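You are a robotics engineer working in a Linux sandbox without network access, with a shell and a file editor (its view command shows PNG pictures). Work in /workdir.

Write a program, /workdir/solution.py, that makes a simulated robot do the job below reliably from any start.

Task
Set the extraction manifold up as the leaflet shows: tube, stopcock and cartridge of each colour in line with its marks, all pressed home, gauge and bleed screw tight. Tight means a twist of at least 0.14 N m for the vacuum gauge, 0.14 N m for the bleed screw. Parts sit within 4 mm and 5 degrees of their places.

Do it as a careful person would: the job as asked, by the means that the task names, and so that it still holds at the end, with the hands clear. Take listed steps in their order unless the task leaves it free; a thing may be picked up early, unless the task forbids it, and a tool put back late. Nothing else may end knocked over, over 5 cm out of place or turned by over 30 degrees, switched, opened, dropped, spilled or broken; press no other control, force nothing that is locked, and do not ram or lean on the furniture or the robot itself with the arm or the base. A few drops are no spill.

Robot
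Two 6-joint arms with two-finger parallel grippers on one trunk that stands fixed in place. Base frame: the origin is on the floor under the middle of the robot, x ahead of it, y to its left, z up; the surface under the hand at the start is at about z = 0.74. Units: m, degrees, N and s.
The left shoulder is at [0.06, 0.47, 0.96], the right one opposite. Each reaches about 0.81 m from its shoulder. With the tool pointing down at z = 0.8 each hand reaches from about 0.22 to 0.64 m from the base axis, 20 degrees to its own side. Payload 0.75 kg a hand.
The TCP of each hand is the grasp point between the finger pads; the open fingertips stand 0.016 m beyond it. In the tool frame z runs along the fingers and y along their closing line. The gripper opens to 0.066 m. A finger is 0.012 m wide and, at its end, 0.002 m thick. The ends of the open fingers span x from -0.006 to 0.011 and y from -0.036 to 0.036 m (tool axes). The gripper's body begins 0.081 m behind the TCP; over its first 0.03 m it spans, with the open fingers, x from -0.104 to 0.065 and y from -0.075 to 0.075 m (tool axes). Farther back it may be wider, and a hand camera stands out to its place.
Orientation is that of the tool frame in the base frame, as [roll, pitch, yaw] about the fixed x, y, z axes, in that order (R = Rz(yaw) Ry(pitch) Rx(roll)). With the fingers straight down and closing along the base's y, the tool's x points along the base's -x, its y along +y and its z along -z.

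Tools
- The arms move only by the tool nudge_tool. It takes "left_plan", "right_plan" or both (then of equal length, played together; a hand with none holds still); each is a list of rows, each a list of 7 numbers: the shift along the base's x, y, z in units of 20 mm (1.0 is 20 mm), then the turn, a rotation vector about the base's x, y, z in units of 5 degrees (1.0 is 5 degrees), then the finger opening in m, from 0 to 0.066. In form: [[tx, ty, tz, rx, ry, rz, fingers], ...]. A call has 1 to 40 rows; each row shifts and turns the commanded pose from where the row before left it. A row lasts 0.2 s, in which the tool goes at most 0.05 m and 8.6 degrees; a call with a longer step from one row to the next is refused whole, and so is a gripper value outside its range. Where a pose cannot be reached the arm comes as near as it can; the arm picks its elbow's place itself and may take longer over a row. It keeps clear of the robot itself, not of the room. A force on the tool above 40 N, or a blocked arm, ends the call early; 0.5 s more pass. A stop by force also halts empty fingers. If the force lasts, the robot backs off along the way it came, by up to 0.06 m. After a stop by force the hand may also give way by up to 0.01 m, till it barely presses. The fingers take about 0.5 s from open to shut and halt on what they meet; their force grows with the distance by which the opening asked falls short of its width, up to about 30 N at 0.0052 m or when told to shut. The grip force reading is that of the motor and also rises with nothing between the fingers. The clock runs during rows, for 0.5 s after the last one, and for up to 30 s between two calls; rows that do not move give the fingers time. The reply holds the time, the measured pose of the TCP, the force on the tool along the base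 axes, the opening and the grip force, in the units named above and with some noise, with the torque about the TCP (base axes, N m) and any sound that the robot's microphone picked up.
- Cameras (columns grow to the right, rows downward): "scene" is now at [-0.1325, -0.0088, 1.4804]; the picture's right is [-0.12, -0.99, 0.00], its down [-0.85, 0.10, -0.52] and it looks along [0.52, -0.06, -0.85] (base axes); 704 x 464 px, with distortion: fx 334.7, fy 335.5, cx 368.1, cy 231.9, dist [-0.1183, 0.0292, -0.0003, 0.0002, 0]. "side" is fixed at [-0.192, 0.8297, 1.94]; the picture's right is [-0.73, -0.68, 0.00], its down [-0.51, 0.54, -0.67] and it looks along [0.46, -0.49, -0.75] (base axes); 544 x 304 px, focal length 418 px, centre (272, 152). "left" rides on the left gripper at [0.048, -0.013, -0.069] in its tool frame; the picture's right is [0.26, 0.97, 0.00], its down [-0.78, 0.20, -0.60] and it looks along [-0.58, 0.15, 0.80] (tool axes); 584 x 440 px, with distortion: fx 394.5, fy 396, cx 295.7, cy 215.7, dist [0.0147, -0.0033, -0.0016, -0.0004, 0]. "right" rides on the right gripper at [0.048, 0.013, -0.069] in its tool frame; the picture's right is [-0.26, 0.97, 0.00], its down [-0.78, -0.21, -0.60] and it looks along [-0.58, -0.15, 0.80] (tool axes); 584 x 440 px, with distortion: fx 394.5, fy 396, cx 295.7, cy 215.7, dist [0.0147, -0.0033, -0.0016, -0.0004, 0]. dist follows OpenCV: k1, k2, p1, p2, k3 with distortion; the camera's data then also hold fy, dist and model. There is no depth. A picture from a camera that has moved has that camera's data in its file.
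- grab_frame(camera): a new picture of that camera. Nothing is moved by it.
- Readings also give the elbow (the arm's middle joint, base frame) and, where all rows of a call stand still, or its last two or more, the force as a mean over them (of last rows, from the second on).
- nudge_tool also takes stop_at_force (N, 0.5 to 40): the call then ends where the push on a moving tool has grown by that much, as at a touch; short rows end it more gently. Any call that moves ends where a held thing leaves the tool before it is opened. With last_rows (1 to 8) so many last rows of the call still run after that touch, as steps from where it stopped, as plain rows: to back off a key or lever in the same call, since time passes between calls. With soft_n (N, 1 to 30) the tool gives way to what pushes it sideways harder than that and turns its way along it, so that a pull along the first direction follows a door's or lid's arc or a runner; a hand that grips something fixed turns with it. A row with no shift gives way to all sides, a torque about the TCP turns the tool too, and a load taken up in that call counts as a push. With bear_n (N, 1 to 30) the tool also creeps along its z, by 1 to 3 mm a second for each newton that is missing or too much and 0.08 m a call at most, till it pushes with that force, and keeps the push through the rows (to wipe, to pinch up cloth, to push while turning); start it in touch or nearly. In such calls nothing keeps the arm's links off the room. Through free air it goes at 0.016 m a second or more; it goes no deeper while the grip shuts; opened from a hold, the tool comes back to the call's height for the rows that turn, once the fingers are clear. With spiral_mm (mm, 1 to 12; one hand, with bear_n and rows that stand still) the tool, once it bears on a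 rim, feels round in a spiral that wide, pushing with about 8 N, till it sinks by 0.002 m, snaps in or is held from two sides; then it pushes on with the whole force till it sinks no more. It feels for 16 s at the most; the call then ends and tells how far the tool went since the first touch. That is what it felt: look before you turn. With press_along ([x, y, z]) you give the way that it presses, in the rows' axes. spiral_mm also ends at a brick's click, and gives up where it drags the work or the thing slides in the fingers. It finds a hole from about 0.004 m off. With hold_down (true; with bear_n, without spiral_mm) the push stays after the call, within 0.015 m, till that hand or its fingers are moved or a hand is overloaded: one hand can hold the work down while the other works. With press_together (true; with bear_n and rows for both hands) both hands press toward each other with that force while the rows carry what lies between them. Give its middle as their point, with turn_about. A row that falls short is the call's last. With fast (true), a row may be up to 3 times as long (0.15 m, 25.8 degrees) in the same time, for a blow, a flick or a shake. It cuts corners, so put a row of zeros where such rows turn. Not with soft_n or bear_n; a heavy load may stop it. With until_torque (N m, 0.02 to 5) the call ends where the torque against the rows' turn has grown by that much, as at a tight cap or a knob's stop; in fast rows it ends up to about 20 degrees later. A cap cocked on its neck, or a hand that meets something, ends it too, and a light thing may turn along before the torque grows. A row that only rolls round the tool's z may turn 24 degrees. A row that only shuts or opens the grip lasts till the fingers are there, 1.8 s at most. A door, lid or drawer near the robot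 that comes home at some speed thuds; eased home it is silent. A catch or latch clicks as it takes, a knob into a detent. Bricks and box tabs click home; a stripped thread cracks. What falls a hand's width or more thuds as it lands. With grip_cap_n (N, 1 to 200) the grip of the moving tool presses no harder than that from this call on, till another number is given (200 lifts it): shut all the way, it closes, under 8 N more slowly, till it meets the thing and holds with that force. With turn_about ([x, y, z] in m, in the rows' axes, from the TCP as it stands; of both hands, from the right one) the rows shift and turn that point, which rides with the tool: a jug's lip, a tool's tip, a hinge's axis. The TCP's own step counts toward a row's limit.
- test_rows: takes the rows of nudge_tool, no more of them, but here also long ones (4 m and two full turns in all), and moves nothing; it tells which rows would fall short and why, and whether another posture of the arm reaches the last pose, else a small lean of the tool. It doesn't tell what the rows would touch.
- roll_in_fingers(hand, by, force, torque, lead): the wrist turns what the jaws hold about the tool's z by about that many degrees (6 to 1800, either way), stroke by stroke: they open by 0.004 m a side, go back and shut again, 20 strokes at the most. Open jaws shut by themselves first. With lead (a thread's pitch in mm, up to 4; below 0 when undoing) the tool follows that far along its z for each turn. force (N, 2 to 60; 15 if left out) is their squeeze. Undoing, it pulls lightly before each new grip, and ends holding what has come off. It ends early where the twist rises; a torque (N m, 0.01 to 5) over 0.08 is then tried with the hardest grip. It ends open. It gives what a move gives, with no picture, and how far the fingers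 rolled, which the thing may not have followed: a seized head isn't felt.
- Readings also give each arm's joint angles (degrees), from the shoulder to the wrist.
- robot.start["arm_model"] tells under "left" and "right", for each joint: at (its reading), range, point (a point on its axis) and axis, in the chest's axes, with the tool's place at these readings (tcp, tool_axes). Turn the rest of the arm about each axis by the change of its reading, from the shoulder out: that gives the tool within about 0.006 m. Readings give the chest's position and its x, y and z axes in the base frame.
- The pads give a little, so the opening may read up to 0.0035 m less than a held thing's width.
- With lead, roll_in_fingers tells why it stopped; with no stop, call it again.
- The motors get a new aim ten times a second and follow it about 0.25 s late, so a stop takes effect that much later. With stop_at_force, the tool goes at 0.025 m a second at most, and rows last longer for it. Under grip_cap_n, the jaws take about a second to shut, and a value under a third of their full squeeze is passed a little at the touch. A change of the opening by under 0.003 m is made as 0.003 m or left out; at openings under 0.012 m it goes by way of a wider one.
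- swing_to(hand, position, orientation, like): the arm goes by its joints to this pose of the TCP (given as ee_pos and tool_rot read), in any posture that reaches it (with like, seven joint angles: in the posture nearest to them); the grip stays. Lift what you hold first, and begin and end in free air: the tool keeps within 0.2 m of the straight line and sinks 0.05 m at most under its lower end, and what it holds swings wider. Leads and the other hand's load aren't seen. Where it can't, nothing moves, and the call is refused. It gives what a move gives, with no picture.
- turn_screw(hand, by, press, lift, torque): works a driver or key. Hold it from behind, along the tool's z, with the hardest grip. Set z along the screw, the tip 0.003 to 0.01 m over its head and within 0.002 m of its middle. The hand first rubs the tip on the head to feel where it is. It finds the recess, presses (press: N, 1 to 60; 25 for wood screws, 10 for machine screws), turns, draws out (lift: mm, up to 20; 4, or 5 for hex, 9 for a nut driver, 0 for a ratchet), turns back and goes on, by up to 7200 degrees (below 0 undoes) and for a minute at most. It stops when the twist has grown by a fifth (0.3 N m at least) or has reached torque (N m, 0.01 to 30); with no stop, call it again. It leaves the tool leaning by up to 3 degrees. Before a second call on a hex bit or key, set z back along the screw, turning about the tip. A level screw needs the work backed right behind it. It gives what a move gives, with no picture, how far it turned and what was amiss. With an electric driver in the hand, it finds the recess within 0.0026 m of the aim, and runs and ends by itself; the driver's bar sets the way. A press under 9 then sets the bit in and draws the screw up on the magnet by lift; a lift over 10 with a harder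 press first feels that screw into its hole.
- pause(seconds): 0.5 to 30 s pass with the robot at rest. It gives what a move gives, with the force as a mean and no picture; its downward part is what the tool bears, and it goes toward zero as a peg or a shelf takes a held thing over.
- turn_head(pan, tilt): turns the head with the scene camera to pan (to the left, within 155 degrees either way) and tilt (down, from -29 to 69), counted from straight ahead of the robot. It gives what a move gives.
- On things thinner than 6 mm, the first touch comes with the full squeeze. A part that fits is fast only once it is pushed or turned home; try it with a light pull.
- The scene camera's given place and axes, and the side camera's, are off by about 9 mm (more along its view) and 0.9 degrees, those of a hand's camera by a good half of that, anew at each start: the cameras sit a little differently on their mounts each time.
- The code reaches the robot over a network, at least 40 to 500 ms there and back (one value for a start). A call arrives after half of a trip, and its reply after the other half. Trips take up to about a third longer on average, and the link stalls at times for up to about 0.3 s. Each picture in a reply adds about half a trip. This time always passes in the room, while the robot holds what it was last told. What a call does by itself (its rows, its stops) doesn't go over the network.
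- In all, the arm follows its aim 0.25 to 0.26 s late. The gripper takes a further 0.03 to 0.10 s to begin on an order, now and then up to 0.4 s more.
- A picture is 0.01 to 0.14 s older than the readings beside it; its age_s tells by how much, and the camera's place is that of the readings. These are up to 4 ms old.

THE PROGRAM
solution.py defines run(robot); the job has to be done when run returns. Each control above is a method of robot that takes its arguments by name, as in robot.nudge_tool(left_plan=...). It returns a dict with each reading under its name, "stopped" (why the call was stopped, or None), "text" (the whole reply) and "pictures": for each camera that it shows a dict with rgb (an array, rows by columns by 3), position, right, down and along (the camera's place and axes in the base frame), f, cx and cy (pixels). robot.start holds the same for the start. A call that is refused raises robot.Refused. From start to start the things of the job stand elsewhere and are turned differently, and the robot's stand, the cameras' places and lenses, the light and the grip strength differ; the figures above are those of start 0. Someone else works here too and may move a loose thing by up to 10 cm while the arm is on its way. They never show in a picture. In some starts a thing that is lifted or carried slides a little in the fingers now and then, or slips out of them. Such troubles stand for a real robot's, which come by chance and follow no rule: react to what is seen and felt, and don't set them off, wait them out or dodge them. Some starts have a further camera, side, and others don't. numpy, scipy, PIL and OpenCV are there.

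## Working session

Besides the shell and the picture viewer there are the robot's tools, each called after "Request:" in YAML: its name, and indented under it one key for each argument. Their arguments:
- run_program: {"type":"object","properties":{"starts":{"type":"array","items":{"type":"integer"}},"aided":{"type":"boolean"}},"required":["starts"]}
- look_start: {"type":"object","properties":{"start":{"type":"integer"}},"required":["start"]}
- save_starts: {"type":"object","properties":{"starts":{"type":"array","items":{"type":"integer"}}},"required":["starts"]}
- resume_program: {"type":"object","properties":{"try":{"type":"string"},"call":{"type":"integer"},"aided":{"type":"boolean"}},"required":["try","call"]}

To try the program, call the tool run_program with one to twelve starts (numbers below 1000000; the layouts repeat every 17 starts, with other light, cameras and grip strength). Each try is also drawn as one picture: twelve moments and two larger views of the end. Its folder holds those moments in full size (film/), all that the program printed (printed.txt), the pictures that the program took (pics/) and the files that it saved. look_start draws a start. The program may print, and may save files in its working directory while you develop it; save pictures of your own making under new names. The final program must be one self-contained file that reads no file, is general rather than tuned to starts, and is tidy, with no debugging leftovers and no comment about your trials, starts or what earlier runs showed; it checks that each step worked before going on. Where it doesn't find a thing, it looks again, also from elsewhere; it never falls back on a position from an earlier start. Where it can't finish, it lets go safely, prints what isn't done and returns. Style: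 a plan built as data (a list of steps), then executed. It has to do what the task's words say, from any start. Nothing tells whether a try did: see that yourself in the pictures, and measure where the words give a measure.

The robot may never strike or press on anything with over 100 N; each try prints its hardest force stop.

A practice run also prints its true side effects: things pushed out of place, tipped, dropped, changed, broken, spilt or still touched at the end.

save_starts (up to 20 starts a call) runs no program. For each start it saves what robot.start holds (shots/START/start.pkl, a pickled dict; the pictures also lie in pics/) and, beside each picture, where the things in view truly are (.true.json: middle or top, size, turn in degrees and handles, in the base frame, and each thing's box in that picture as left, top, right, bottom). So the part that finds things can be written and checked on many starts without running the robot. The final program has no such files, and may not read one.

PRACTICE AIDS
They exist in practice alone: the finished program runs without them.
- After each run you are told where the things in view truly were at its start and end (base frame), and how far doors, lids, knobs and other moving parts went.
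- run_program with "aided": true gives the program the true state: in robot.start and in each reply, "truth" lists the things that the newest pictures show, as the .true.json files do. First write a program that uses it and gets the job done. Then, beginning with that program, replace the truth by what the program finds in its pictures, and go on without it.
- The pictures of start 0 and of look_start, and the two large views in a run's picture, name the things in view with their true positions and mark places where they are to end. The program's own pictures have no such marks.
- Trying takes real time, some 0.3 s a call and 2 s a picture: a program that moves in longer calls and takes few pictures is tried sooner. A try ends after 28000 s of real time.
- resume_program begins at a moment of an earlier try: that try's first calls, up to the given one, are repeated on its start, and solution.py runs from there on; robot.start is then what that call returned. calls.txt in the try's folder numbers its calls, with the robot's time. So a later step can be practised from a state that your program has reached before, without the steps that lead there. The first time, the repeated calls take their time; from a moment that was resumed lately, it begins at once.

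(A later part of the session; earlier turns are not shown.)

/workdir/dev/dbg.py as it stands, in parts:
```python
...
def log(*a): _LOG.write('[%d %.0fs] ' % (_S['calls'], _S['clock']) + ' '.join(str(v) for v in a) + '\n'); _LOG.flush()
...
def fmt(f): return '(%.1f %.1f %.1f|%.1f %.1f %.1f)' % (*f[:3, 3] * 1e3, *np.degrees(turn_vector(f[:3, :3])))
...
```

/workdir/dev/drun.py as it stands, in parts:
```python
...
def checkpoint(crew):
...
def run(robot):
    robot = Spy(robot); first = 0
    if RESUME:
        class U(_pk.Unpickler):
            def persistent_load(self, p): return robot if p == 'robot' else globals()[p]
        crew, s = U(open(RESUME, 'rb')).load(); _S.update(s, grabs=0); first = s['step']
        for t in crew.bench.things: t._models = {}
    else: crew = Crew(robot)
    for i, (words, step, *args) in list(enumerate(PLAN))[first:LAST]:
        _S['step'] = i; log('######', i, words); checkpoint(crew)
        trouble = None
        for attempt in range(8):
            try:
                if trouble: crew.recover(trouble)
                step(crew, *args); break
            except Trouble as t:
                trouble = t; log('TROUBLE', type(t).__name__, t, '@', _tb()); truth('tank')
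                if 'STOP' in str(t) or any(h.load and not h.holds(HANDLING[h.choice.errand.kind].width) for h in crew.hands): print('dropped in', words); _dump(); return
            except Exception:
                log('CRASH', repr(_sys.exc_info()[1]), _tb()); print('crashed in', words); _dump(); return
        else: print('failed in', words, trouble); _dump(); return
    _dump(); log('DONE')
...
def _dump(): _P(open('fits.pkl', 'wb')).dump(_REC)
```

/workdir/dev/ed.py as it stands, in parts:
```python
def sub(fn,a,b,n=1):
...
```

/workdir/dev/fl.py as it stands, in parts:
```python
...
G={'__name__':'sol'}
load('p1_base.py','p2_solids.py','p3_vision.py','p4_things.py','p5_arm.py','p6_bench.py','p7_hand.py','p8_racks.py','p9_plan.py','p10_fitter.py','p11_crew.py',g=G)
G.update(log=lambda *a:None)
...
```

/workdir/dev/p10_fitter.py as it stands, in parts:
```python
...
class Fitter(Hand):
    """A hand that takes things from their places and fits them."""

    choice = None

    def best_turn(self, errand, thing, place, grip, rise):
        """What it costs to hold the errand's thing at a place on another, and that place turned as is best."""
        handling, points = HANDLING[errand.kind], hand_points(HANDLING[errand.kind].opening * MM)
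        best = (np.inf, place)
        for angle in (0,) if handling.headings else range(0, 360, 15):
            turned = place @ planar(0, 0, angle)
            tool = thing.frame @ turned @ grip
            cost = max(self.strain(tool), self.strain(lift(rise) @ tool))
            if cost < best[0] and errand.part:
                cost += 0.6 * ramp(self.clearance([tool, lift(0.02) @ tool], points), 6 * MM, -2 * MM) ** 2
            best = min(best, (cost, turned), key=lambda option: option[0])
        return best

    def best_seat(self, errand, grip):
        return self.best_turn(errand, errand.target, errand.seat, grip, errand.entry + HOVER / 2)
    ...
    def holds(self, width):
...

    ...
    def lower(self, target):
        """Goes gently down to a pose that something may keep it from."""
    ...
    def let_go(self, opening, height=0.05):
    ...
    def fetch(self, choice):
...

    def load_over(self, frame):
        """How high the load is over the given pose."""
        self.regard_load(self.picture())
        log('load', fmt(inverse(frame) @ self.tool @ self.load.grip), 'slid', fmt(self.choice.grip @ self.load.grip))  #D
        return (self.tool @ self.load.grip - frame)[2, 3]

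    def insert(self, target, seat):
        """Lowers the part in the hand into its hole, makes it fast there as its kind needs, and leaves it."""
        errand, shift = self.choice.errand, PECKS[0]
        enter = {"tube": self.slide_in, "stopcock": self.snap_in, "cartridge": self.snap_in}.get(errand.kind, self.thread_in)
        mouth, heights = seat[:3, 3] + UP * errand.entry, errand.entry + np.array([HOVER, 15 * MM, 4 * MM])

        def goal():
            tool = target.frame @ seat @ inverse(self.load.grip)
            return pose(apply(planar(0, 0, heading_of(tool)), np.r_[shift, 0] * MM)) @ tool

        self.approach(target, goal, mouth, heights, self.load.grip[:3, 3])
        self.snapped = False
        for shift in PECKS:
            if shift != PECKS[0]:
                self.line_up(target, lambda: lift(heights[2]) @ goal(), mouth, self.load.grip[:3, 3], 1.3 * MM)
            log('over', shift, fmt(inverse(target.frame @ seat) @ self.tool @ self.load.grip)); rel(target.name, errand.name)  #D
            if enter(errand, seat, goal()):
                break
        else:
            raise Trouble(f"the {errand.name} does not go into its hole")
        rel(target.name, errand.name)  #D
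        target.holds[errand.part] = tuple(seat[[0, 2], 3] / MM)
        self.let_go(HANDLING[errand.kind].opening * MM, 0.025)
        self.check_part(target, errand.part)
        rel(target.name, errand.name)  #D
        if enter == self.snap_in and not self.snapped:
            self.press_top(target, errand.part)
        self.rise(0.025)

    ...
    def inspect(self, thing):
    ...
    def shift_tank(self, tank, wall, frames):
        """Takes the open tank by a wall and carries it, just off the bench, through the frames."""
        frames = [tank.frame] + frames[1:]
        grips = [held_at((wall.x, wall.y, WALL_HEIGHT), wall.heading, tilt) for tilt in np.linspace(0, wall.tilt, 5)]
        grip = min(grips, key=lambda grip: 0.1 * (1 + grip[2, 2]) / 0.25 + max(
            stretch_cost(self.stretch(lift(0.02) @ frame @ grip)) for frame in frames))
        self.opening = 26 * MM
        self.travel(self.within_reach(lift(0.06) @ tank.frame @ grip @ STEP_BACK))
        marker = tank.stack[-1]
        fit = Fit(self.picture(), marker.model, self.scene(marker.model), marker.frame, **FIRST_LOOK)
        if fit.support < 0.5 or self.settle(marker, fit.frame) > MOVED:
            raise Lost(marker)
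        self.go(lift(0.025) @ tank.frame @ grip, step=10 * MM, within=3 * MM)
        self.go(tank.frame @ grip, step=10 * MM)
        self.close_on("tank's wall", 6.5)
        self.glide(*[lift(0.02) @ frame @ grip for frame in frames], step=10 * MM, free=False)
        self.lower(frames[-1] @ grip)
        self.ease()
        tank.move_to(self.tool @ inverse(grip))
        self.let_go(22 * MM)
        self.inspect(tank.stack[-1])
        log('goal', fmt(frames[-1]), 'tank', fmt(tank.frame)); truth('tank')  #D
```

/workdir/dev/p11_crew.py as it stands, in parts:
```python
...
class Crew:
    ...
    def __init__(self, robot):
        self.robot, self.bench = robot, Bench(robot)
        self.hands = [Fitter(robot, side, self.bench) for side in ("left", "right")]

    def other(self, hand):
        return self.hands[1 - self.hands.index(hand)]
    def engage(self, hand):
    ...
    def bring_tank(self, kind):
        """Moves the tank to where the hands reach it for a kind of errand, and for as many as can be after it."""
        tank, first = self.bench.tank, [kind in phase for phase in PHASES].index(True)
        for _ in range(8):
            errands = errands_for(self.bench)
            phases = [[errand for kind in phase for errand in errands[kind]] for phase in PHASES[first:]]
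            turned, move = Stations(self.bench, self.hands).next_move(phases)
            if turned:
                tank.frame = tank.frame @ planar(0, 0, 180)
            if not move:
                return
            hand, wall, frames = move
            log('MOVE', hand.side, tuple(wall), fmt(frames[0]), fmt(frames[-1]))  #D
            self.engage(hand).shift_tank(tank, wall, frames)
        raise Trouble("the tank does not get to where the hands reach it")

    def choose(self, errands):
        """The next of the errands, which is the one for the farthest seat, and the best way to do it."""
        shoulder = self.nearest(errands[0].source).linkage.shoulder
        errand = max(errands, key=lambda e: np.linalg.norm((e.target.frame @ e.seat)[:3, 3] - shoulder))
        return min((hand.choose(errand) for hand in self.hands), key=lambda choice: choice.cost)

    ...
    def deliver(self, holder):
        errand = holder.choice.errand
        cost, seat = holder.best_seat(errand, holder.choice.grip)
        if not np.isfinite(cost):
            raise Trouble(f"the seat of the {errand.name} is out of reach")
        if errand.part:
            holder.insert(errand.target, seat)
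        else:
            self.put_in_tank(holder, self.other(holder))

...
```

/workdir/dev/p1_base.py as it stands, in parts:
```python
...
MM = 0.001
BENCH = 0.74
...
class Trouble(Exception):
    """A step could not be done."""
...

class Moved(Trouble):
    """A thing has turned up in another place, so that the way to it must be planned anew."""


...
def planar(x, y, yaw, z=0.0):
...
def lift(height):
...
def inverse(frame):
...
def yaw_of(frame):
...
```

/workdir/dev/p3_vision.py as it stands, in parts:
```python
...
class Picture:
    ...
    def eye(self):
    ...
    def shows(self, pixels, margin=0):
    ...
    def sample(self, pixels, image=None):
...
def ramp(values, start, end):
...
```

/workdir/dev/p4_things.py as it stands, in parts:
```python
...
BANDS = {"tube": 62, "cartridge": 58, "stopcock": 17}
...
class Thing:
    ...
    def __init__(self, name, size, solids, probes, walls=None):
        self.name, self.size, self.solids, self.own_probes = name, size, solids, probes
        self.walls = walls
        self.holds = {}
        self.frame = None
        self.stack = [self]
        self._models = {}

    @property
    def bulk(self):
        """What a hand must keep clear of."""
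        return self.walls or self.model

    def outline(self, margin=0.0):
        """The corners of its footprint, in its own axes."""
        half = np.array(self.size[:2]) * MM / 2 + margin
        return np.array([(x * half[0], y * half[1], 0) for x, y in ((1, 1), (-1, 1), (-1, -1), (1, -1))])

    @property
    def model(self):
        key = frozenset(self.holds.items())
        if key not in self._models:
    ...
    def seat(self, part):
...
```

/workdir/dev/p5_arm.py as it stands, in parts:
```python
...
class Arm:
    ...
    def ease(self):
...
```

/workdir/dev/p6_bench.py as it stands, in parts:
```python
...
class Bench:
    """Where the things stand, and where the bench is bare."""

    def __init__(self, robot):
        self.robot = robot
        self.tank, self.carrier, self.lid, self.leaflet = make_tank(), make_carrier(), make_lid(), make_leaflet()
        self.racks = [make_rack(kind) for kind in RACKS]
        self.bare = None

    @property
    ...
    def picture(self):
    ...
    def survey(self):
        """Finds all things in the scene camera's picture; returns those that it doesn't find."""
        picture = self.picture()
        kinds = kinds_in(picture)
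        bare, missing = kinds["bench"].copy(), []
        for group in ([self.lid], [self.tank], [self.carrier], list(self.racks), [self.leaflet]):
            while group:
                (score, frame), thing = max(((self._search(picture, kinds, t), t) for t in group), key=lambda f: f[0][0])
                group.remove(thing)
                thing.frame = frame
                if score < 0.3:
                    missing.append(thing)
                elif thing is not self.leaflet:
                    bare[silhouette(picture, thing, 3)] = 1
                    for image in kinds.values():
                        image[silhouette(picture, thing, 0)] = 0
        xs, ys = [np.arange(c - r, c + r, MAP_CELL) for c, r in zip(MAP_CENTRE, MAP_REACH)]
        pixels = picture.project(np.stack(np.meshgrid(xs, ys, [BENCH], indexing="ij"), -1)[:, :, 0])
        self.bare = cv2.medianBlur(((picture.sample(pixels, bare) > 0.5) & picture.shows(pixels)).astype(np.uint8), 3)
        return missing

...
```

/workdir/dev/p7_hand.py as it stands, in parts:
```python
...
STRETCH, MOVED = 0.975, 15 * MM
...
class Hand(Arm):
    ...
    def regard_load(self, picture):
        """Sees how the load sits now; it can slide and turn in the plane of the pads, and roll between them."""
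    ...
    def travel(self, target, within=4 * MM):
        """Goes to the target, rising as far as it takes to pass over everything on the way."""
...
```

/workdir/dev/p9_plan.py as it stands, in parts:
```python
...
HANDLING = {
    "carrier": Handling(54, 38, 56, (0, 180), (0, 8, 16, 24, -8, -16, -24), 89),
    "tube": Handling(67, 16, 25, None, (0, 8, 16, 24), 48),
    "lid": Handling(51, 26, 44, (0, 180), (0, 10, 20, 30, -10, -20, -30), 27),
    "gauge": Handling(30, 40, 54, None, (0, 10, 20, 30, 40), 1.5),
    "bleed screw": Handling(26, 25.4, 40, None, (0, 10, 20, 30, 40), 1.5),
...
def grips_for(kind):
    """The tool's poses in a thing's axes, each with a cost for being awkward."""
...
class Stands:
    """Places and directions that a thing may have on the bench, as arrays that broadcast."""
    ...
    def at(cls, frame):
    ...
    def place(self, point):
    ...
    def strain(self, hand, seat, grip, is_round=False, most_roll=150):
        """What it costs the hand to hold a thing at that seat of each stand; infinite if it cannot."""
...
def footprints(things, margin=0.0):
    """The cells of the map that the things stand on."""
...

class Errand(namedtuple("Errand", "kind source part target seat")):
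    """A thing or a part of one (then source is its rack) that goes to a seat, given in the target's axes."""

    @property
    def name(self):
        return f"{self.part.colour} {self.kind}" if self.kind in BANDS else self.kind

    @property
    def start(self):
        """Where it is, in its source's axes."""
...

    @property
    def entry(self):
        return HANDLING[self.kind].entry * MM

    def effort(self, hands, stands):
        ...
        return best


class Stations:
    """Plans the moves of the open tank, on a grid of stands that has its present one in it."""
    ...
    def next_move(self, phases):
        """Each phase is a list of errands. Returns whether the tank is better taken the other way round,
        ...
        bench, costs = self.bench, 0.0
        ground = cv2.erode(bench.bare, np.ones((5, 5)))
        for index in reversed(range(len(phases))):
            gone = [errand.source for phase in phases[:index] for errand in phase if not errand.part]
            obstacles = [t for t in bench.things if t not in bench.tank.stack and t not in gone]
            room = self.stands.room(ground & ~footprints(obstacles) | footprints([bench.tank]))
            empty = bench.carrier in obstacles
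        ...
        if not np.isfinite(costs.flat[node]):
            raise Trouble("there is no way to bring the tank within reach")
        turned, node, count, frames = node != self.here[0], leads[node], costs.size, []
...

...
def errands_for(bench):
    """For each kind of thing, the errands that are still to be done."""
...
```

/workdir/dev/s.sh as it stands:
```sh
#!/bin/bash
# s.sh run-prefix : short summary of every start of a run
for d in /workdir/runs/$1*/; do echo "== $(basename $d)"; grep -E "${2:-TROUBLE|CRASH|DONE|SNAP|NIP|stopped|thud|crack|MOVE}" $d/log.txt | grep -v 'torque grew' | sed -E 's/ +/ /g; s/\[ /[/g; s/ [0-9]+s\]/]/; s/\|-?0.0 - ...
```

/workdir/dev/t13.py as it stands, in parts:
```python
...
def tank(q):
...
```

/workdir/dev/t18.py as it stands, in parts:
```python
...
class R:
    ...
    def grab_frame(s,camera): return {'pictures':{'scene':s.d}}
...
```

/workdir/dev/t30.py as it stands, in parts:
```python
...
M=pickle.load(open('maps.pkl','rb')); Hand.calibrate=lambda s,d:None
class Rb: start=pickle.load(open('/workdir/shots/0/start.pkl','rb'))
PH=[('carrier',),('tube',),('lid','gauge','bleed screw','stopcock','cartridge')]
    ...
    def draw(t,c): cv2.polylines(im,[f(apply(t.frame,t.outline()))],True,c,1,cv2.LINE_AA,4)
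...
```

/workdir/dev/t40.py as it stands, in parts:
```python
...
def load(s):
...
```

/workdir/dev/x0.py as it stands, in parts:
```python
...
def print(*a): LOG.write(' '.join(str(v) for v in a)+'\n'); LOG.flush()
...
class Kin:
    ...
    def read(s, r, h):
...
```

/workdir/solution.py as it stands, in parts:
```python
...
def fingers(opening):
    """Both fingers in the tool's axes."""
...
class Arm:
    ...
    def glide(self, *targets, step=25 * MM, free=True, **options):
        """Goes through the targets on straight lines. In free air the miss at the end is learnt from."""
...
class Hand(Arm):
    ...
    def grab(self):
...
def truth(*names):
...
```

```bash
cd /workdir/dev; cat t30.py; cat t29.py | head -30; ls /workdir/shots | head -40
```

```text
from dv import *
load('p1_base.py','p2_solids.py','p3_vision.py','p4_things.py','p5_arm.py','p6_bench.py','p7_hand.py','p9_plan.py',g=globals())
M=pickle.load(open('maps.pkl','rb')); Hand.calibrate=lambda s,d:None
class Rb: start=pickle.load(open('/workdir/shots/0/start.pkl','rb'))
PH=[('carrier',),('tube',),('lid','gauge','bleed screw','stopcock','cartridge')]
def sim(s,mod=None):
    b=Bench(Rb); b.bare=M[s][0]
    for t,f in zip([b.tank,b.carrier,b.lid,*b.racks,b.leaflet],M[s][1]): t.frame=f.copy()
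    if mod: mod(b)
    H=[Hand(Rb,h,b) for h in('left','right')]
    sc=1.3; im=cv2.resize(np.dstack([b.bare*110+40]*3).astype('uint8'),None,fx=sc,fy=sc,interpolation=cv2.INTER_NEAREST)
    f=lambda p:((np.array(p)[...,:2]-MAP_CENTRE+MAP_REACH)/MAP_CELL*sc*16)[...,::-1].astype('i')
    def draw(t,c): cv2.polylines(im,[f(apply(t.frame,t.outline()))],True,c,1,cv2.LINE_AA,4)
    for t in b.things: draw(t,(255,255,255) if t is b.tank else (0,0,0))
    o=[]; t0=time.time(); n=0
    try:
      for k,c in enumerate([(255,255,0),(0,255,255),(255,0,0)]):
        for leg in range(5):
            E=errands_for(b); n+=1; turned,mv=Stations(b,H).next_move([[e for kind in p for e in E[kind]] for p in PH[k:]])
            if turned: b.tank.frame=b.tank.frame@planar(0,0,180)
            if not mv: break
            hand,wall,fr=mv; o.append('%s%s %.0fmm %.0fdeg'%(hand.side[0],wall[:2],1e3*np.linalg.norm((fr[-1]-fr[0])[:2,3]),yaw_of(inverse(fr[0])@fr[-1]))); b.tank.move_to(fr[-1]); draw(b.tank,(0,120,0))
        E=errands_for(b); o.append('['+' '.join('%.2f'%max(float(e.effort(H,Stands.at(b.tank.frame))) for e in E[kind]) for kind in PH[k])+']'); draw(b.tank,c)
        if k==0: b.carrier.frame=b.tank.frame@lift(.006); b.tank.stack.append(b.carrier)
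      cv2.line(im,*[tuple(map(int,f(apply(b.tank.frame,p)))) for p in((-.068,-.02,0),(0,-.02,0))],(255,60,60),2,cv2.LINE_AA,4)
    except Trouble as e: o.append(str(e))
    print(s,'%.1fs'%((time.time()-t0)/n),*o,flush=True)
    im=np.ascontiguousarray(im[::-1,::-1][:,45:-45]); cv2.putText(im,str(s),(4,16),0,.6,(255,255,0)); return im
def shove(seed):
    def mod(b):
        r=np.random.default_rng(seed)
        for _ in range(200):
            t=[b.tank,b.tank,b.carrier,b.lid,*b.racks][r.integers(8)]; old=t.frame; a=r.uniform(0,6.28); t.frame=pose((0.09*np.cos(a),0.09*np.sin(a),0))@old
            if not (footprints([t],0.01)&(footprints([o for o in b.things if o is not t])|(1-b.bare))).any() and t.frame[0,3]<max(0.62,old[0,3]): print('  moved',t.name,end=' '); return
            t.frame=old
    return mod
if __name__=='__main__':
    k=int(sys.argv[1]); sheet([sim(s,shove(s+100*k) if k else None) for s in range(17)],5)
from dv import *
load('p1_base.py','p2_solids.py','p3_vision.py','p4_things.py','p6_bench.py',g=globals())
from t18 import R
out={}; ims=[]
for s in range(17):
    b=Bench(R(pics(('009' if s<9 else '010')+'_start%d'%s)['scene'][1])); b.survey()
    out[s]=(b.bare,[t.frame for t in b.things])
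    sc=1.3; im=cv2.resize(np.dstack([b.bare*110+40]*3).astype('uint8'),None,fx=sc,fy=sc,interpolation=cv2.INTER_NEAREST)
    f=lambda p:((np.array(p)[...,:2]-MAP_CENTRE+MAP_REACH)/MAP_CELL*sc*16)[...,::-1].astype('i')
    for t,c in zip(b.things,[(0,255,0),(255,255,255),(255,0,255),(255,0,0),(255,255,0),(0,0,255),(0,255,255),(0,0,0)]):
        cv2.polylines(im,[f(apply(t.frame,t.outline()))],True,c,1,cv2.LINE_AA,4)
        if t in(b.carrier,b.lid): cv2.line(im,*[tuple(map(int,f(apply(t.frame,p)))) for p in((-.068,-.02,0),(0,-.02,0))],(255,60,60),2,cv2.LINE_AA,4)
    for y in(.47,-.47): cv2.circle(im,tuple(map(int,f((.06,y)))),int(.57/MAP_CELL*sc*16),(90,90,200),1,cv2.LINE_AA,4)
    im=np.ascontiguousarray(im[::-1,::-1]); cv2.putText(im,str(s),(4,16),0,.6,(255,255,0)); ims.append(im)
pickle.dump(out,open('maps.pkl','wb')); sheet(ims,4)
0
1
10
11
12
13
14
15
16
2
3
4
5
6
7
8
9
```

```bash
cd /workdir/dev; timeout 550 python t30.py 0; grep -n "def sheet" -A6 dv.py
```

```text
0 0.3s r(0, 36) 72mm 10deg [0.05] [0.12] [0.01 0.10 0.04 0.10 0.18]
1 0.3s there is no way to bring the tank within reach
2 0.3s r(0, 36) 128mm 70deg [0.01] [0.04] [0.00 0.08 0.00 0.07 0.07]
3 0.2s [0.02] [0.05] l(0, -36) 80mm -70deg [0.11 0.19 0.17 0.16 0.20]
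4 0.3s r(0, 36) 179mm 0deg [0.03] [0.11] [0.00 0.04 0.00 0.02 0.12]
5 0.2s r(0, -36) 161mm 90deg [0.01] [0.05] [0.08 0.22 0.08 0.19 0.07]
6 0.2s r(0, -36) 126mm 20deg [0.02] [0.07] [0.01 0.11 0.00 0.10 0.11]
7 0.2s l(0, -36) 63mm -10deg [0.09] l(0, -36) 82mm -30deg [0.06] [0.04 0.17 0.04 0.16 0.12]
8 0.2s there is no way to bring the tank within reach
9 0.3s r(0, -36) 82mm 60deg [0.02] [0.10] [0.03 0.04 0.00 0.04 0.12]
10 0.2s [0.05] r(0, -36) 113mm -30deg [0.20] [0.00 0.01 0.02 0.01 0.20]
11 0.2s l(0, 36) 20mm -90deg [0.04] [0.07] [0.04 0.15 0.04 0.14 0.13]
12 0.2s l(0, -36) 80mm 50deg [0.01] [0.06] l(0, 36) 28mm -10deg [0.13 0.17 0.12 0.14 0.09]
13 0.2s l(0, 36) 102mm -90deg [0.05] [0.11] [0.04 0.16 0.01 0.15 0.12]
14 0.3s r(0, 36) 117mm 80deg [0.03] [0.07] [0.03 0.16 0.01 0.16 0.11]
15 0.2s r(0, -36) 228mm 40deg [0.02] [0.12] [0.06 0.08 0.03 0.05 0.12]
16 0.3s l(0, 36) 180mm -30deg [0.01] [0.06] [0.03 0.09 0.04 0.09 0.09]
23:def sheet(ims,cols,fn='/tmp/a.png'):
24-    h=max(i.shape[0] for i in ims);w=max(i.shape[1] for i in ims); M=np.zeros((h*((len(ims)+cols-1)//cols),w*cols,3),'uint8')
25-    for i,im in enumerate(ims): M[(i//cols)*h:(i//cols)*h+im.shape[0],(i%cols)*w:(i%cols)*w+im.shape[1]]=im
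26-    Image.fromarray(M).save(fn)
```

View /tmp/a.png

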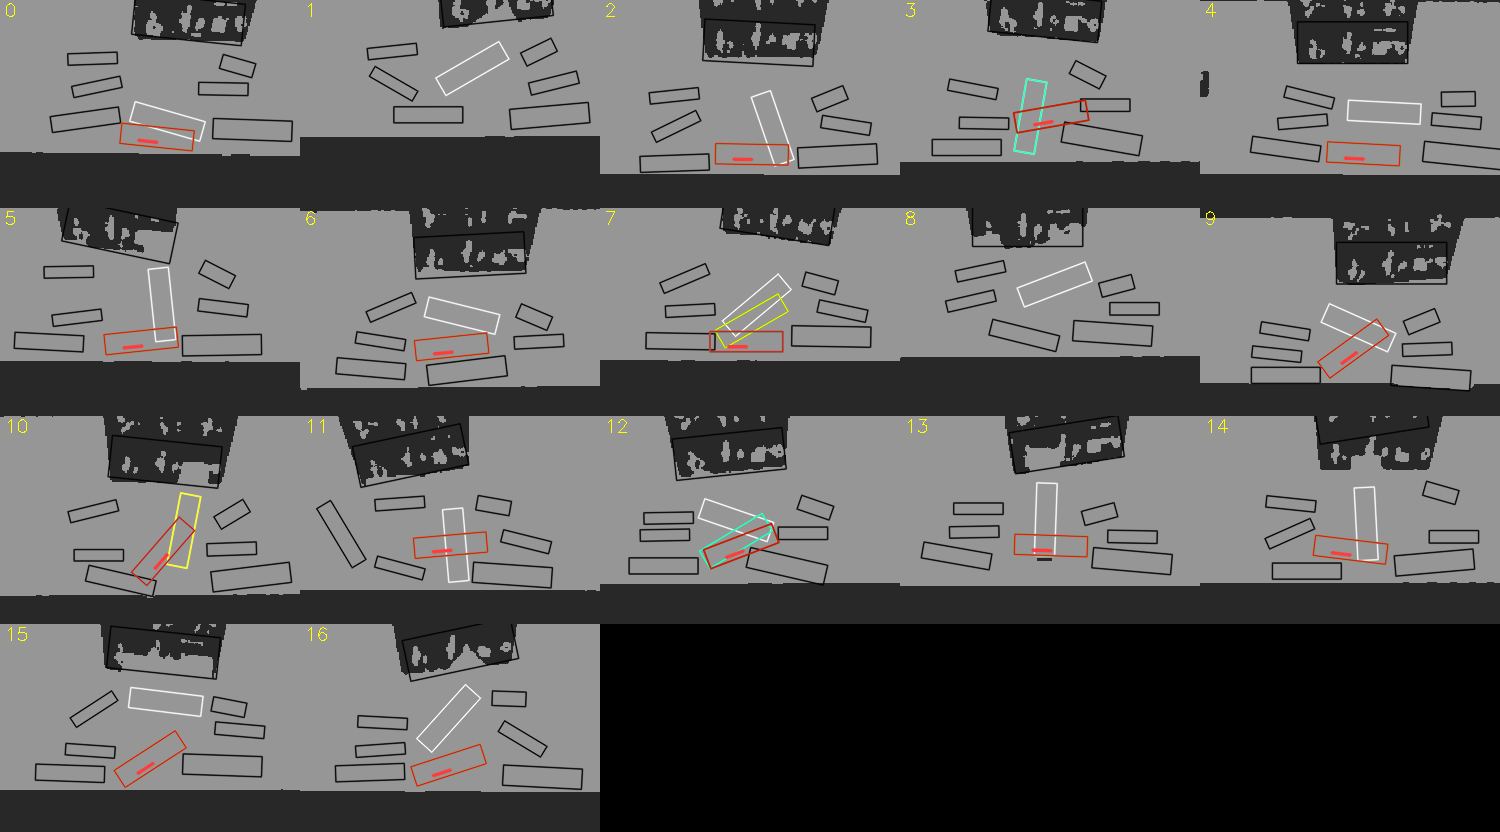

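```bash
cd /workdir/dev; mkdir -p bak7; cp p*.py bak7/; cat > /tmp/e.py <<'EOF'
from ed import *
sub('p1_base.py', '''class Moved(Trouble):''', '''class Blocked(Trouble):
    """There is no way to bring the tank to where it is needed."""


class Moved(Trouble):''')
sub('p9_plan.py', 'raise Trouble("there is no way to bring', 'raise Blocked("there is no way to bring')
sub('p9_plan.py', '''class Errand(''', '''def free_spot(bench, hand, grip):
    """A place at the side of the bench where a hand can set the carrier or the lid down."""
    xs, ys = np.arange(0.2, 0.62, 0.02), np.sign(hand.linkage.shoulder[1]) * np.arange(0.1, 0.66, 0.02)
    yaws = np.arange(0, 360, 15)
    stands = Stands(xs[:, None], ys, yaws[:, None, None], STRETCH - 0.04)
    room = stands.room(bench.ground & ~footprints(bench.things))
    inner = np.minimum(*[np.abs(stands.place((x, 0))[1]) for x in (-0.15, 0.15)])
    costs = stands.strain(hand, lift(0.04), grip, most_roll=100) + np.where(room > 0.025, 0.1 * np.abs(ys), np.inf)
    costs = costs + 0.3 * ramp(room, 0.07, 0.025) ** 2 + ramp(inner, 0.24, 0)
    if not np.isfinite(costs.min()):
        raise Trouble("there is no free place on the bench")
    k, i, j = np.unravel_index(costs.argmin(), costs.shape)
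    return planar(xs[i], ys[j], yaws[k], BENCH)


class Errand(''')
sub('p9_plan.py', '''        ground = cv2.erode(bench.bare, np.ones((5, 5)))
''', '')
sub('p9_plan.py', 'self.stands.room(ground & ', 'self.stands.room(bench.ground & ')
sub('p6_bench.py', '''        self.bare = cv2.medianBlur(((picture.sample(pixels, bare) > 0.5) & picture.shows(pixels)).astype(np.uint8), 3)
''', '''        ground = ((picture.sample(pixels, bare) > 0.5) & picture.shows(pixels)).astype(np.uint8)
        self.ground = cv2.erode(cv2.medianBlur(ground, 3), np.ones((5, 5)))
''')
sub('p6_bench.py', 'self.bare = None', 'self.ground = None')
sub('p6_bench.py', '"""Where the things stand, and where the bench is bare."""', '"""Where the things stand, and on which cells of the map there is ground for them."""')
sub('p10_fitter.py', '''    def load_over(self, frame):''', '''    def set_down(self):
        """Sets the carrier or the lid in the hand down at the side of the bench."""
        thing = self.choice.errand.source
        frame = free_spot(self.bench, self, inverse(self.load.grip))
        log('SPOT', fmt(frame))  #D
        self.travel(lift(0.025) @ frame @ inverse(self.load.grip))
        self.regard_load(self.picture())
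        self.lower(lift(-3 * MM) @ frame @ inverse(self.load.grip))
        self.ease()
        thing.frame = frame
        self.let_go(HANDLING[thing.name].opening * MM)
        self.inspect(thing)

    def load_over(self, frame):''')
sub('p11_crew.py', '''            turned, move = Stations(self.bench, self.hands).next_move(phases)
''', '''            try:
                turned, move = Stations(self.bench, self.hands).next_move(phases)
            except Blocked:
                self.make_room()
                continue
''')
sub('p11_crew.py', '''    def choose(self, errands):''', '''    def make_room(self):
        """Sets the carrier or the lid aside, whichever lies nearer to the middle of the bench."""
        loose = [t for t in (self.bench.carrier, self.bench.lid) if t not in self.bench.tank.stack + self.aside]
        if not loose:
            raise Blocked("there is no way to bring the tank within reach")
        thing = min(loose, key=lambda t: abs(t.frame[1, 3]))
        log('ASIDE', thing.name)  #D
        choice = self.choose([Errand(thing.name, thing, None, thing, np.eye(4))])
        self.engage(choice.hand).fetch(choice)
        self.aside.append(thing)
        choice.hand.set_down()

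    def choose(self, errands):''')
sub('p11_crew.py', '''for side in ("left", "right")]
''', '''for side in ("left", "right")]
        self.aside = []
''')
sub('drun.py', "        for t in crew.bench.things: t._models = {}\n", "        for t in crew.bench.things: t._models = {}\n        if hasattr(crew.bench, 'bare'): crew.bench.ground = cv2.erode(crew.bench.bare, np.ones((5, 5))); crew.aside = []\n")
sub('t30.py', 'b.bare=M[s][0]', 'b.bare=M[s][0]; b.ground=cv2.erode(b.bare,np.ones((5,5))); aside=[]')
sub('t30.py', '''            E=errands_for(b); n+=1; turned,mv=Stations(b,H).next_move([[e for kind in p for e in E[kind]] for p in PH[k:]])
''', '''            E=errands_for(b); n+=1
            try: turned,mv=Stations(b,H).next_move([[e for kind in p for e in E[kind]] for p in PH[k:]])
            except Blocked:
                loose=[t for t in (b.carrier,b.lid) if t not in b.tank.stack+aside]
                if not loose: raise
                t=min(loose,key=lambda t:abs(t.frame[1,3])); aside.append(t)
                c,h,g=min(((float(Stands.at(t.frame).strain(h,lift(.1),g))+a,h,g) for h in H for g,a in grips_for(t.name)),key=lambda x:x[0])
                t.frame=None; t.frame=free_spot(b,h,g); draw(t,(0,0,255)); o.append('ASIDE %s %s %.2f'%(t.name,h.side,c)); continue
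''')
sub('t30.py', 'for leg in range(5)', 'for leg in range(8)')
EOF
PYTHONPATH=. python /tmp/e.py; timeout 550 python t30.py 0 | grep -E "ASIDE|no "; cp /tmp/a.png /tmp/a0.png; for k in 1 2 3 4; do timeout 550 python t30.py $k | grep -E "ASIDE|no |inf"; done
```

```text
1 0.2s ASIDE carrier left 0.01 l(-100, -36) 100mm 0deg r(0, -36) 156mm -30deg [0.04] [0.08] r(0, -36) 40mm 0deg [0.06 0.20 0.08 0.18 0.33]
8 0.3s ASIDE carrier left 0.00 ASIDE lid right 0.00 l(-100, -36) 72mm 0deg l(0, -36) 161mm -20deg [0.03] [0.07] [0.05 0.15 0.01 0.14 0.12]
  moved carrier 1 0.2s ASIDE carrier left 0.00 l(-100, -36) 100mm 0deg r(0, -36) 156mm -30deg [0.04] [0.08] r(0, -36) 40mm 0deg [0.06 0.20 0.08 0.18 0.33]
  moved cartridge rack 8 0.3s ASIDE carrier left 0.00 ASIDE lid right 0.00 l(-100, -36) 72mm 0deg l(0, -36) 161mm -20deg [0.03] [0.07] [0.05 0.15 0.01 0.14 0.11]
  moved tube rack 8 0.3s ASIDE carrier left 0.00 ASIDE lid right 0.00 l(-100, -36) 72mm 0deg l(0, -36) 161mm -20deg [0.03] [0.07] [0.05 0.15 0.01 0.14 0.12]
  moved screw rack 1 0.2s ASIDE carrier left 0.01 l(-100, -36) 100mm 0deg r(0, -36) 156mm -30deg [0.04] [0.08] r(0, -36) 40mm 0deg [0.06 0.20 0.04 0.18 0.33]
  moved screw rack 8 0.3s ASIDE carrier left 0.00 ASIDE lid right 0.00 l(-100, -36) 72mm 0deg l(0, -36) 161mm -20deg [0.03] [0.07] [0.09 0.15 0.01 0.14 0.12]
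  moved lid 12 0.3s ASIDE lid right 0.00 l(0, -36) 190mm 20deg [0.01] [0.05] [0.01 0.08 0.01 0.08 0.07]
  moved stopcock rack 1 0.2s ASIDE carrier left 0.01 l(-100, -36) 126mm 0deg r(0, -36) 113mm -30deg [0.04] [0.08] r(0, -36) 40mm 0deg [0.06 0.20 0.08 0.18 0.33]
  moved tank 3 0.2s ASIDE lid right 0.00 r(0, 36) 165mm 100deg [0.03] [0.11] [0.00 0.08 0.12 0.07 0.12]
  moved carrier 8 0.3s ASIDE carrier left 0.00 ASIDE lid right 0.00 l(-100, -36) 72mm 0deg l(0, -36) 161mm -20deg [0.03] [0.07] [0.05 0.15 0.01 0.14 0.12]
```

```bash
cd /workdir/dev; cat > /tmp/e.py <<'EOF'
from ed import *
sub('p1_base.py', '''class Moved(Trouble):''', '''class Dropped(Trouble):
    """A load has slipped out of the fingers."""


class Moved(Trouble):''')
sub('p9_plan.py', '''        return HANDLING[self.kind].entry * MM
''', '''        """How high over its seat it meets the mouth."""
        return self.target.size[2] * MM - self.seat[2, 3] if self.target.is_rack else HANDLING[self.kind].entry * MM
''')
sub('p4_things.py', '''    @property
    def bulk(self):''', '''    @property
    def is_rack(self):
        return self.name.endswith("rack")

    @property
    def bulk(self):''')
sub('p10_fitter.py', '''        enter = {"tube": self.slide_in, "stopcock": self.snap_in, "cartridge": self.snap_in}.get(errand.kind, self.thread_in)
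''', '''        enter = self.snap_in if errand.kind in BANDS else self.thread_in
        if errand.kind == "tube" or target.is_rack:
            enter = self.slide_in
''')
sub('p10_fitter.py', '''    def load_over(self, frame):''', '''    def put_back(self):
        """Gets rid of the load: a part goes back into its rack."""
        errand, start = self.choice.errand, self.choice.start
        if not errand.part:
            return self.set_down()
        self.choice = self.choice._replace(errand=errand._replace(target=errand.source, seat=start))
        self.insert(errand.source, start)

    def load_over(self, frame):''')
sub('p10_fitter.py', '''    choice = None

''', '''    choice = None

    def send(self, aims, **options):
        stopped = super().send(aims, **options)
        if self.load and not self.opening and not self.holds(HANDLING[self.choice.errand.kind].width):
            raise Dropped(f"the {self.choice.errand.name} has slipped out of the fingers")
        return stopped

''')
sub('p10_fitter.py', '''        self.glide(*[lift(0.02) @ frame @ grip for frame in frames], step=10 * MM, free=False)
        self.lower(frames[-1] @ grip)
''', '''        if self.glide(*[lift(0.02) @ frame @ grip for frame in frames], step=10 * MM, free=False):
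            reached = self.tool @ inverse(grip)
            frames.append(planar(*reached[:2, 3], yaw_of(reached), BENCH))
        self.lower(frames[-1] @ grip)
''')
sub('p11_crew.py', '''            raise Trouble(f"the seat of the {errand.name} is out of reach")
        if errand.part:
''', '''            holder.put_back()
        elif errand.part:
''')
sub('drun.py', '''                if 'STOP' in str(t) or any(h.load and not h.holds(HANDLING[h.choice.errand.kind].width) for h in crew.hands): print('dropped in', words); _dump(); return
''', '''                if isinstance(t, Dropped) and not globals().get('RETRIEVE'):
                    h = next(h for h in crew.hands if h.load); n = h.choice.errand.name.replace(' tube', ' collection'); log('AT', fmt(h.tool), repr(h.reply['text'][:300]))
                    checkpoint(crew); h.grab(); truth(n); robot.pause(seconds=2); robot.grab_frame(camera='scene'); truth(n); print('dropped in', words); _dump(); return
''')
EOF
PYTHONPATH=. python /tmp/e.py; ./b.sh; python -c "import ast;ast.parse(open('/workdir/solution.py').read())"
```

```text
(no output)
```

Request:
run_program:
  starts: [18,25,20,24]
  aided: true

```text
start 18: the program ran to its end; ended at 1146 s after 509 calls; force stops 1, the hardest at 40 N; side effects: wj cock red is still touched; picture: runs/035_start18/film.png
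truly, at the start (base frame, m): manifold tank middle [0.61, -0.09, 0.787], turned 119.0 degrees; tube carrier middle [0.443, 0.08, 0.782], turned -90.0 degrees; manifold lid middle [0.438, -0.398, 0.765], turned -84.0 degrees; red collection tube middle [0.55, 0.176, 0.781], turned -119.0 degrees; yellow collection tube middle [0.603, 0.273, 0.781], turned -119.0 degrees; green collection tube middle [0.532, 0.143, 0.781], turned -119.0 degrees; blue collection tube middle [0.585, 0.24, 0.781], turned -119.0 degrees; purple collection tube middle [0.568, 0.208, 0.781], turned -119.0 degrees; red stopcock middle [0.56, -0.404, 0.766], turned -77.0 degrees; red cartridge middle [0.68, 0.251, 0.781], turned -82.0 degrees; yellow stopcock middle [0.568, -0.44, 0.766], turned -77.0 degrees; yellow cartridge middle [0.696, 0.141, 0.781], turned -82.0 degrees; green stopcock middle [0.543, -0.332, 0.766], turned -77.0 degrees; green cartridge middle [0.685, 0.214, 0.781], turned -82.0 degrees; blue stopcock middle [0.576, -0.476, 0.766], turned -77.0 degrees; blue cartridge middle [0.675, 0.287, 0.781], turned -82.0 degrees
truly, at the end (base frame, m): manifold tank middle [0.416, -0.003, 0.787], turned 91.0 degrees; tube carrier middle [0.417, -0.004, 0.788], turned -89.0 degrees; manifold lid middle [0.415, -0.009, 0.832], turned -90.0 degrees; red collection tube middle [0.416, 0.063, 0.787], turned -178.0 degrees; yellow collection tube middle [0.417, 0.03, 0.787], turned 162.0 degrees; green collection tube middle [0.417, -0.005, 0.787], turned -104.0 degrees; blue collection tube middle [0.418, -0.039, 0.787], turned -180.0 degrees; purple collection tube middle [0.418, -0.073, 0.787], turned -179.0 degrees; red stopcock middle [0.381, 0.021, 1.055], turned -89.0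 degrees; red cartridge middle [0.68, 0.251, 0.781], turned -82.0 degrees; yellow cartridge middle [0.696, 0.141, 0.781], turned -82.0 degrees; green cartridge middle [0.685, 0.214, 0.781], turned -82.0 degrees; blue cartridge middle [0.675, 0.287, 0.781], turned -82.0 degrees; purple cartridge middle [0.691, 0.177, 0.781], turned -82.0 degrees; vacuum gauge middle [0.415, 0.113, 0.867], turned 15.0 degrees; bleed screw middle [0.416, -0.119, 0.864], turned 24.0 degrees
crashed in press the stopcocks home

start 25: the program ran to its end; ended at 1857 s after 1048 calls; force stops 0; side effects: none; picture: runs/035_start25/film.png
truly, at the start (base frame, m): manifold tank middle [0.579, -0.027, 0.787], turned -70.0 degrees; tube carrier middle [0.392, 0.092, 0.782], turned 76.0 degrees; manifold lid middle [0.398, -0.257, 0.765], turned -93.0 degrees; red collection tube middle [0.533, 0.259, 0.781], turned -79.0 degrees; yellow collection tube middle [0.512, 0.368, 0.781], turned -79.0 degrees; green collection tube middle [0.54, 0.223, 0.781], turned -79.0 degrees; blue collection tube middle [0.519, 0.332, 0.781], turned -79.0 degrees; purple collection tube middle [0.526, 0.295, 0.781], turned -79.0 degrees; red stopcock middle [0.491, -0.336, 0.766], turned -89.0 degrees; red cartridge middle [0.634, 0.292, 0.781], turned -80.0 degrees; yellow stopcock middle [0.491, -0.373, 0.766], turned -89.0 degrees; yellow cartridge middle [0.654, 0.182, 0.781], turned -80.0 degrees; green stopcock middle [0.49, -0.262, 0.766], turned -89.0 degrees; green cartridge middle [0.64, 0.255, 0.781], turned -80.0 degrees; blue stopcock middle [0.492, -0.41, 0.766], turned -89.0 degrees; blue cartridge middle [0.627, 0.328, 0.781], turned -80.0 degrees
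truly, at the end (base frame, m): manifold tank middle [0.435, -0.002, 0.787], turned -65.0 degrees; tube carrier middle [0.435, 0.0, 0.788], turned -65.0 degrees; manifold lid middle [0.439, -0.008, 0.832], turned -65.0 degrees; red collection tube middle [0.407, 0.062, 0.787], turned -128.0 degrees; yellow collection tube middle [0.421, 0.031, 0.787], turned -136.0 degrees; green collection tube middle [0.436, 0.0, 0.787], turned -110.0 degrees; blue collection tube middle [0.45, -0.032, 0.787], turned -156.0 degrees; purple collection tube middle [0.464, -0.063, 0.787], turned -19.0 degrees; red stopcock middle [0.404, 0.058, 0.867], turned -66.0 degrees; red cartridge middle [0.409, 0.058, 0.914], turned -110.0 degrees; yellow stopcock middle [0.203, -0.113, 0.051], turned -79.0 degrees; yellow cartridge middle [0.006, -0.195, 0.083], turned -29.0 degrees; green stopcock middle [0.432, -0.004, 0.867], turned -67.0 degrees; green cartridge middle [0.437, -0.003, 0.914], turned -66.0 degrees; blue stopcock middle [0.446, -0.035, 0.867], turned -65.0 degrees; blue cartridge middle [0.451, -0.033, 0.914], turned -97.0 degrees

start 20: the program ran to its end; ended at 1612 s after 971 calls; force stops 0; side effects: none; picture: runs/035_start20/film.png
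truly, at the start (base frame, m): manifold tank middle [0.423, 0.066, 0.787], turned 169.0 degrees; tube carrier middle [0.314, 0.318, 0.782], turned -91.0 degrees; manifold lid middle [0.345, -0.202, 0.765], turned 80.0 degrees; red collection tube middle [0.409, 0.211, 0.781], turned -92.0 degrees; yellow collection tube middle [0.414, 0.322, 0.781], turned -92.0 degrees; green collection tube middle [0.408, 0.174, 0.781], turned -92.0 degrees; blue collection tube middle [0.412, 0.285, 0.781], turned -92.0 degrees; purple collection tube middle [0.411, 0.248, 0.781], turned -92.0 degrees; red stopcock middle [0.473, -0.22, 0.766], turned -88.0 degrees; red cartridge middle [0.547, 0.323, 0.781], turned -102.0 degrees; yellow stopcock middle [0.475, -0.257, 0.766], turned -88.0 degrees; yellow cartridge middle [0.524, 0.214, 0.781], turned -102.0 degrees; green stopcock middle [0.471, -0.146, 0.766], turned -88.0 degrees; green cartridge middle [0.539, 0.287, 0.781], turned -102.0 degrees; blue stopcock middle [0.476, -0.294, 0.766], turned -88.0 degrees; blue cartridge middle [0.555, 0.359, 0.781], turned -102.0 degrees
truly, at the end (base frame, m): manifold tank middle [0.387, 0.038, 0.787], turned 120.0 degrees; tube carrier middle [0.386, 0.038, 0.788], turned -61.0 degrees; manifold lid middle [0.39, 0.033, 0.832], turned -61.0 degrees; red collection tube middle [0.353, 0.098, 0.787], turned -122.0 degrees; yellow collection tube middle [0.369, 0.068, 0.787], turned -136.0 degrees; green collection tube middle [0.386, 0.038, 0.787], turned -106.0 degrees; blue collection tube middle [0.403, 0.008, 0.787], turned -150.0 degrees; purple collection tube middle [0.42, -0.022, 0.787], turned 137.0 degrees; red stopcock middle [0.35, 0.096, 0.867], turned -61.0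 degrees; red cartridge middle [0.354, 0.097, 0.914], turned -136.0 degrees; yellow stopcock middle [0.367, 0.066, 0.867], turned -60.0 degrees; yellow cartridge middle [0.371, 0.068, 0.914], turned -121.0 degrees; green stopcock middle [0.384, 0.036, 0.867], turned -60.0 degrees; green cartridge middle [0.388, 0.038, 0.914], turned 164.0 degrees; blue stopcock middle [0.4, 0.006, 0.867], turned -60.0 degrees; blue cartridge middle [0.404, 0.009, 0.914], turned -105.0 degrees

start 24: the program ran to its end; ended at 1101 s after 484 calls; force stops 0; side effects: none; picture: runs/035_start24/film.png
truly, at the start (base frame, m): manifold tank middle [0.515, -0.019, 0.787], turned -50.0 degrees; tube carrier middle [0.38, 0.275, 0.782], turned 88.0 degrees; manifold lid middle [0.403, -0.314, 0.765], turned -91.0 degrees; red collection tube middle [0.505, 0.198, 0.781], turned -88.0 degrees; yellow collection tube middle [0.5, 0.309, 0.781], turned -88.0 degrees; green collection tube middle [0.506, 0.161, 0.781], turned -88.0 degrees; blue collection tube middle [0.502, 0.272, 0.781], turned -88.0 degrees; purple collection tube middle [0.503, 0.235, 0.781], turned -88.0 degrees; red stopcock middle [0.499, -0.349, 0.766], turned -103.0 degrees; red cartridge middle [0.61, 0.294, 0.781], turned -65.0 degrees; yellow stopcock middle [0.491, -0.385, 0.766], turned -103.0 degrees; yellow cartridge middle [0.656, 0.193, 0.781], turned -65.0 degrees; green stopcock middle [0.515, -0.277, 0.766], turned -103.0 degrees; green cartridge middle [0.625, 0.26, 0.781], turned -65.0 degrees; blue stopcock middle [0.483, -0.422, 0.766], turned -103.0 degrees; blue cartridge middle [0.594, 0.328, 0.781], turned -65.0 degrees
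truly, at the end (base frame, m): manifold tank middle [0.388, 0.012, 0.787], turned -89.0 degrees; tube carrier middle [0.387, 0.012, 0.788], turned -89.0 degrees; manifold lid middle [0.388, 0.005, 0.832], turned -89.0 degrees; red collection tube middle [0.386, 0.08, 0.787], turned -150.0 degrees; yellow collection tube middle [0.387, 0.046, 0.787], turned -151.0 degrees; green collection tube middle [0.388, 0.012, 0.787], turned -134.0 degrees; blue collection tube middle [0.389, -0.022, 0.787], turned -178.0 degrees; purple collection tube middle [0.389, -0.056, 0.787], turned -163.0 degrees; red stopcock middle [0.499, -0.349, 0.766], turned -103.0 degrees; red cartridge middle [0.61, 0.294, 0.781], turned -65.0 degrees; yellow stopcock middle [0.491, -0.385, 0.766], turned -103.0 degrees; yellow cartridge middle [0.656, 0.193, 0.781], turned -65.0 degrees; green stopcock middle [0.515, -0.277, 0.766], turned -103.0 degrees; green cartridge middle [0.625, 0.26, 0.781], turned -65.0 degrees; blue stopcock middle [0.483, -0.422, 0.766], turned -103.0 degrees; blue cartridge middle [0.594, 0.328, 0.781], turned -65.0 degrees
failed in press the stopcocks home no hand reaches both the red stopcock and its seat
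```

```bash
cd /workdir/dev; W=230 ./s.sh 035 'TROUBLE|CRASH|DONE|stopped|thud|crack|MOVE|ASIDE|AT |LOCATE'
```

```text
== 035_start18
[37] ASIDE carrier
[56] MOVE left (-100, -36, 0, 40, 5.0) (609.9 -86.1 -60.1) (529.9 -86.1 -60.1)
[68] MOVE right (0, -36, 180, 28, 1.0) (538.6 -77.6 -57.3) (418.6 2.4 -87.3)
[480] TROUBLE Lost the lid was not found @ look:1129<approach:1617<insert:1707<deliver:2059<fit:2051
[483] LOCATE lid 0.8761336 (406.0 -0.6 807.0 -87.7)
[488] nudge r 7 go<travel<approach<insert F [-7.6 -18. -15. ] w10.6 z1063.0 stopped in row 4 (right hand): the force on the tool passed its limit at 40 N (the readings are from after the stop) (hand on the other arm); the comm
[488] TROUBLE Trouble the right arm was stopped: stopped in row 4 (right hand): the force on the tool passed its limit at 40 N (the readings are from after the stop) (hand on the other arm); the commanded pose is now the measured 
[502] TROUBLE Lost the lid was not found @ look:1129<approach:1617<insert:1707<deliver:2059<fit:2051
[509] CRASH UnboundLocalError("cannot access local variable 'route' where it is not associated with a value") travel:1210<park:1223<park:1974<recover:2115
== 035_start20
[188] MOVE left (0, 36, 0, 28, 1.0) (425.0 71.1 -11.4) (385.0 31.1 -61.4)
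[472] TROUBLE Trouble the gauge does not come tight @ tighten:1849<screw_in:2106
[971] DONE
== 035_start24
[39] MOVE left (0, -36, 0, 28, 1.0) (516.3 -28.0 -50.2) (456.3 -8.0 -60.2)
[78] MOVE left (0, 36, 0, 28, 1.0) (458.3 1.5 -59.7) (378.3 1.5 -89.7)
[472] TROUBLE Trouble no hand reaches both the red stopcock and its seat @ fit:2048
[473] TROUBLE Trouble no hand reaches both the red stopcock and its seat @ fit:2048
[474] TROUBLE Trouble no hand reaches both the red stopcock and its seat @ fit:2048
[475] TROUBLE Trouble no hand reaches both the red stopcock and its seat @ fit:2048
[476] TROUBLE Trouble no hand reaches both the red stopcock and its seat @ fit:2048
[477] TROUBLE Trouble no hand reaches both the red stopcock and its seat @ fit:2048
[478] TROUBLE Trouble no hand reaches both the red stopcock and its seat @ fit:2048
[484] TROUBLE Trouble no hand reaches both the red stopcock and its seat @ fit:2048
== 035_start25
[37] MOVE left (-55, -36, 0, 28, 3.2) (589.0 -36.8 -70.1) (489.0 43.2 -100.1)
[76] MOVE left (0, -36, 0, 28, 1.0) (497.5 57.5 -96.7) (397.5 57.5 -86.7)
[221] MOVE left (0, -36, 0, 28, 1.0) (397.1 65.6 -86.2) (437.1 -14.4 -66.2)
[508] TROUBLE Trouble the gauge does not come tight @ tighten:1849<screw_in:2106
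[731] nudge r 1 grip<let_go<insert<deliver F [-0.1 -0.4 -1.2] w22.9 z874.7 heard: thud
[732] nudge r 5 go<rise<let_go<insert F [0.1 1.7 -5.3] w23.2 z898.9 heard: thud
[733] TROUBLE Trouble the stopcock is not in its place @ check_part:1818<insert:1720<deliver:2059<fit:2051
[953] TROUBLE Lost the lid was not found @ look:1129<line_up:1625<insert:1711<deliver:2059<fit:2051
[956] LOCATE lid 0.91558963 (452.6 -10.2 807.0 -67.9)
[1016] TROUBLE Trouble the cartridge is not in its place @ check_part:1818<insert:1720<deliver:2059<fit:2051
[1041] nudge l 6 push<snap_in<insert<deliver F [2.4 -3.1 19.5] w14.3 z937.9 heard: snap, thud, thud, thud, thud
[1048] DONE
```

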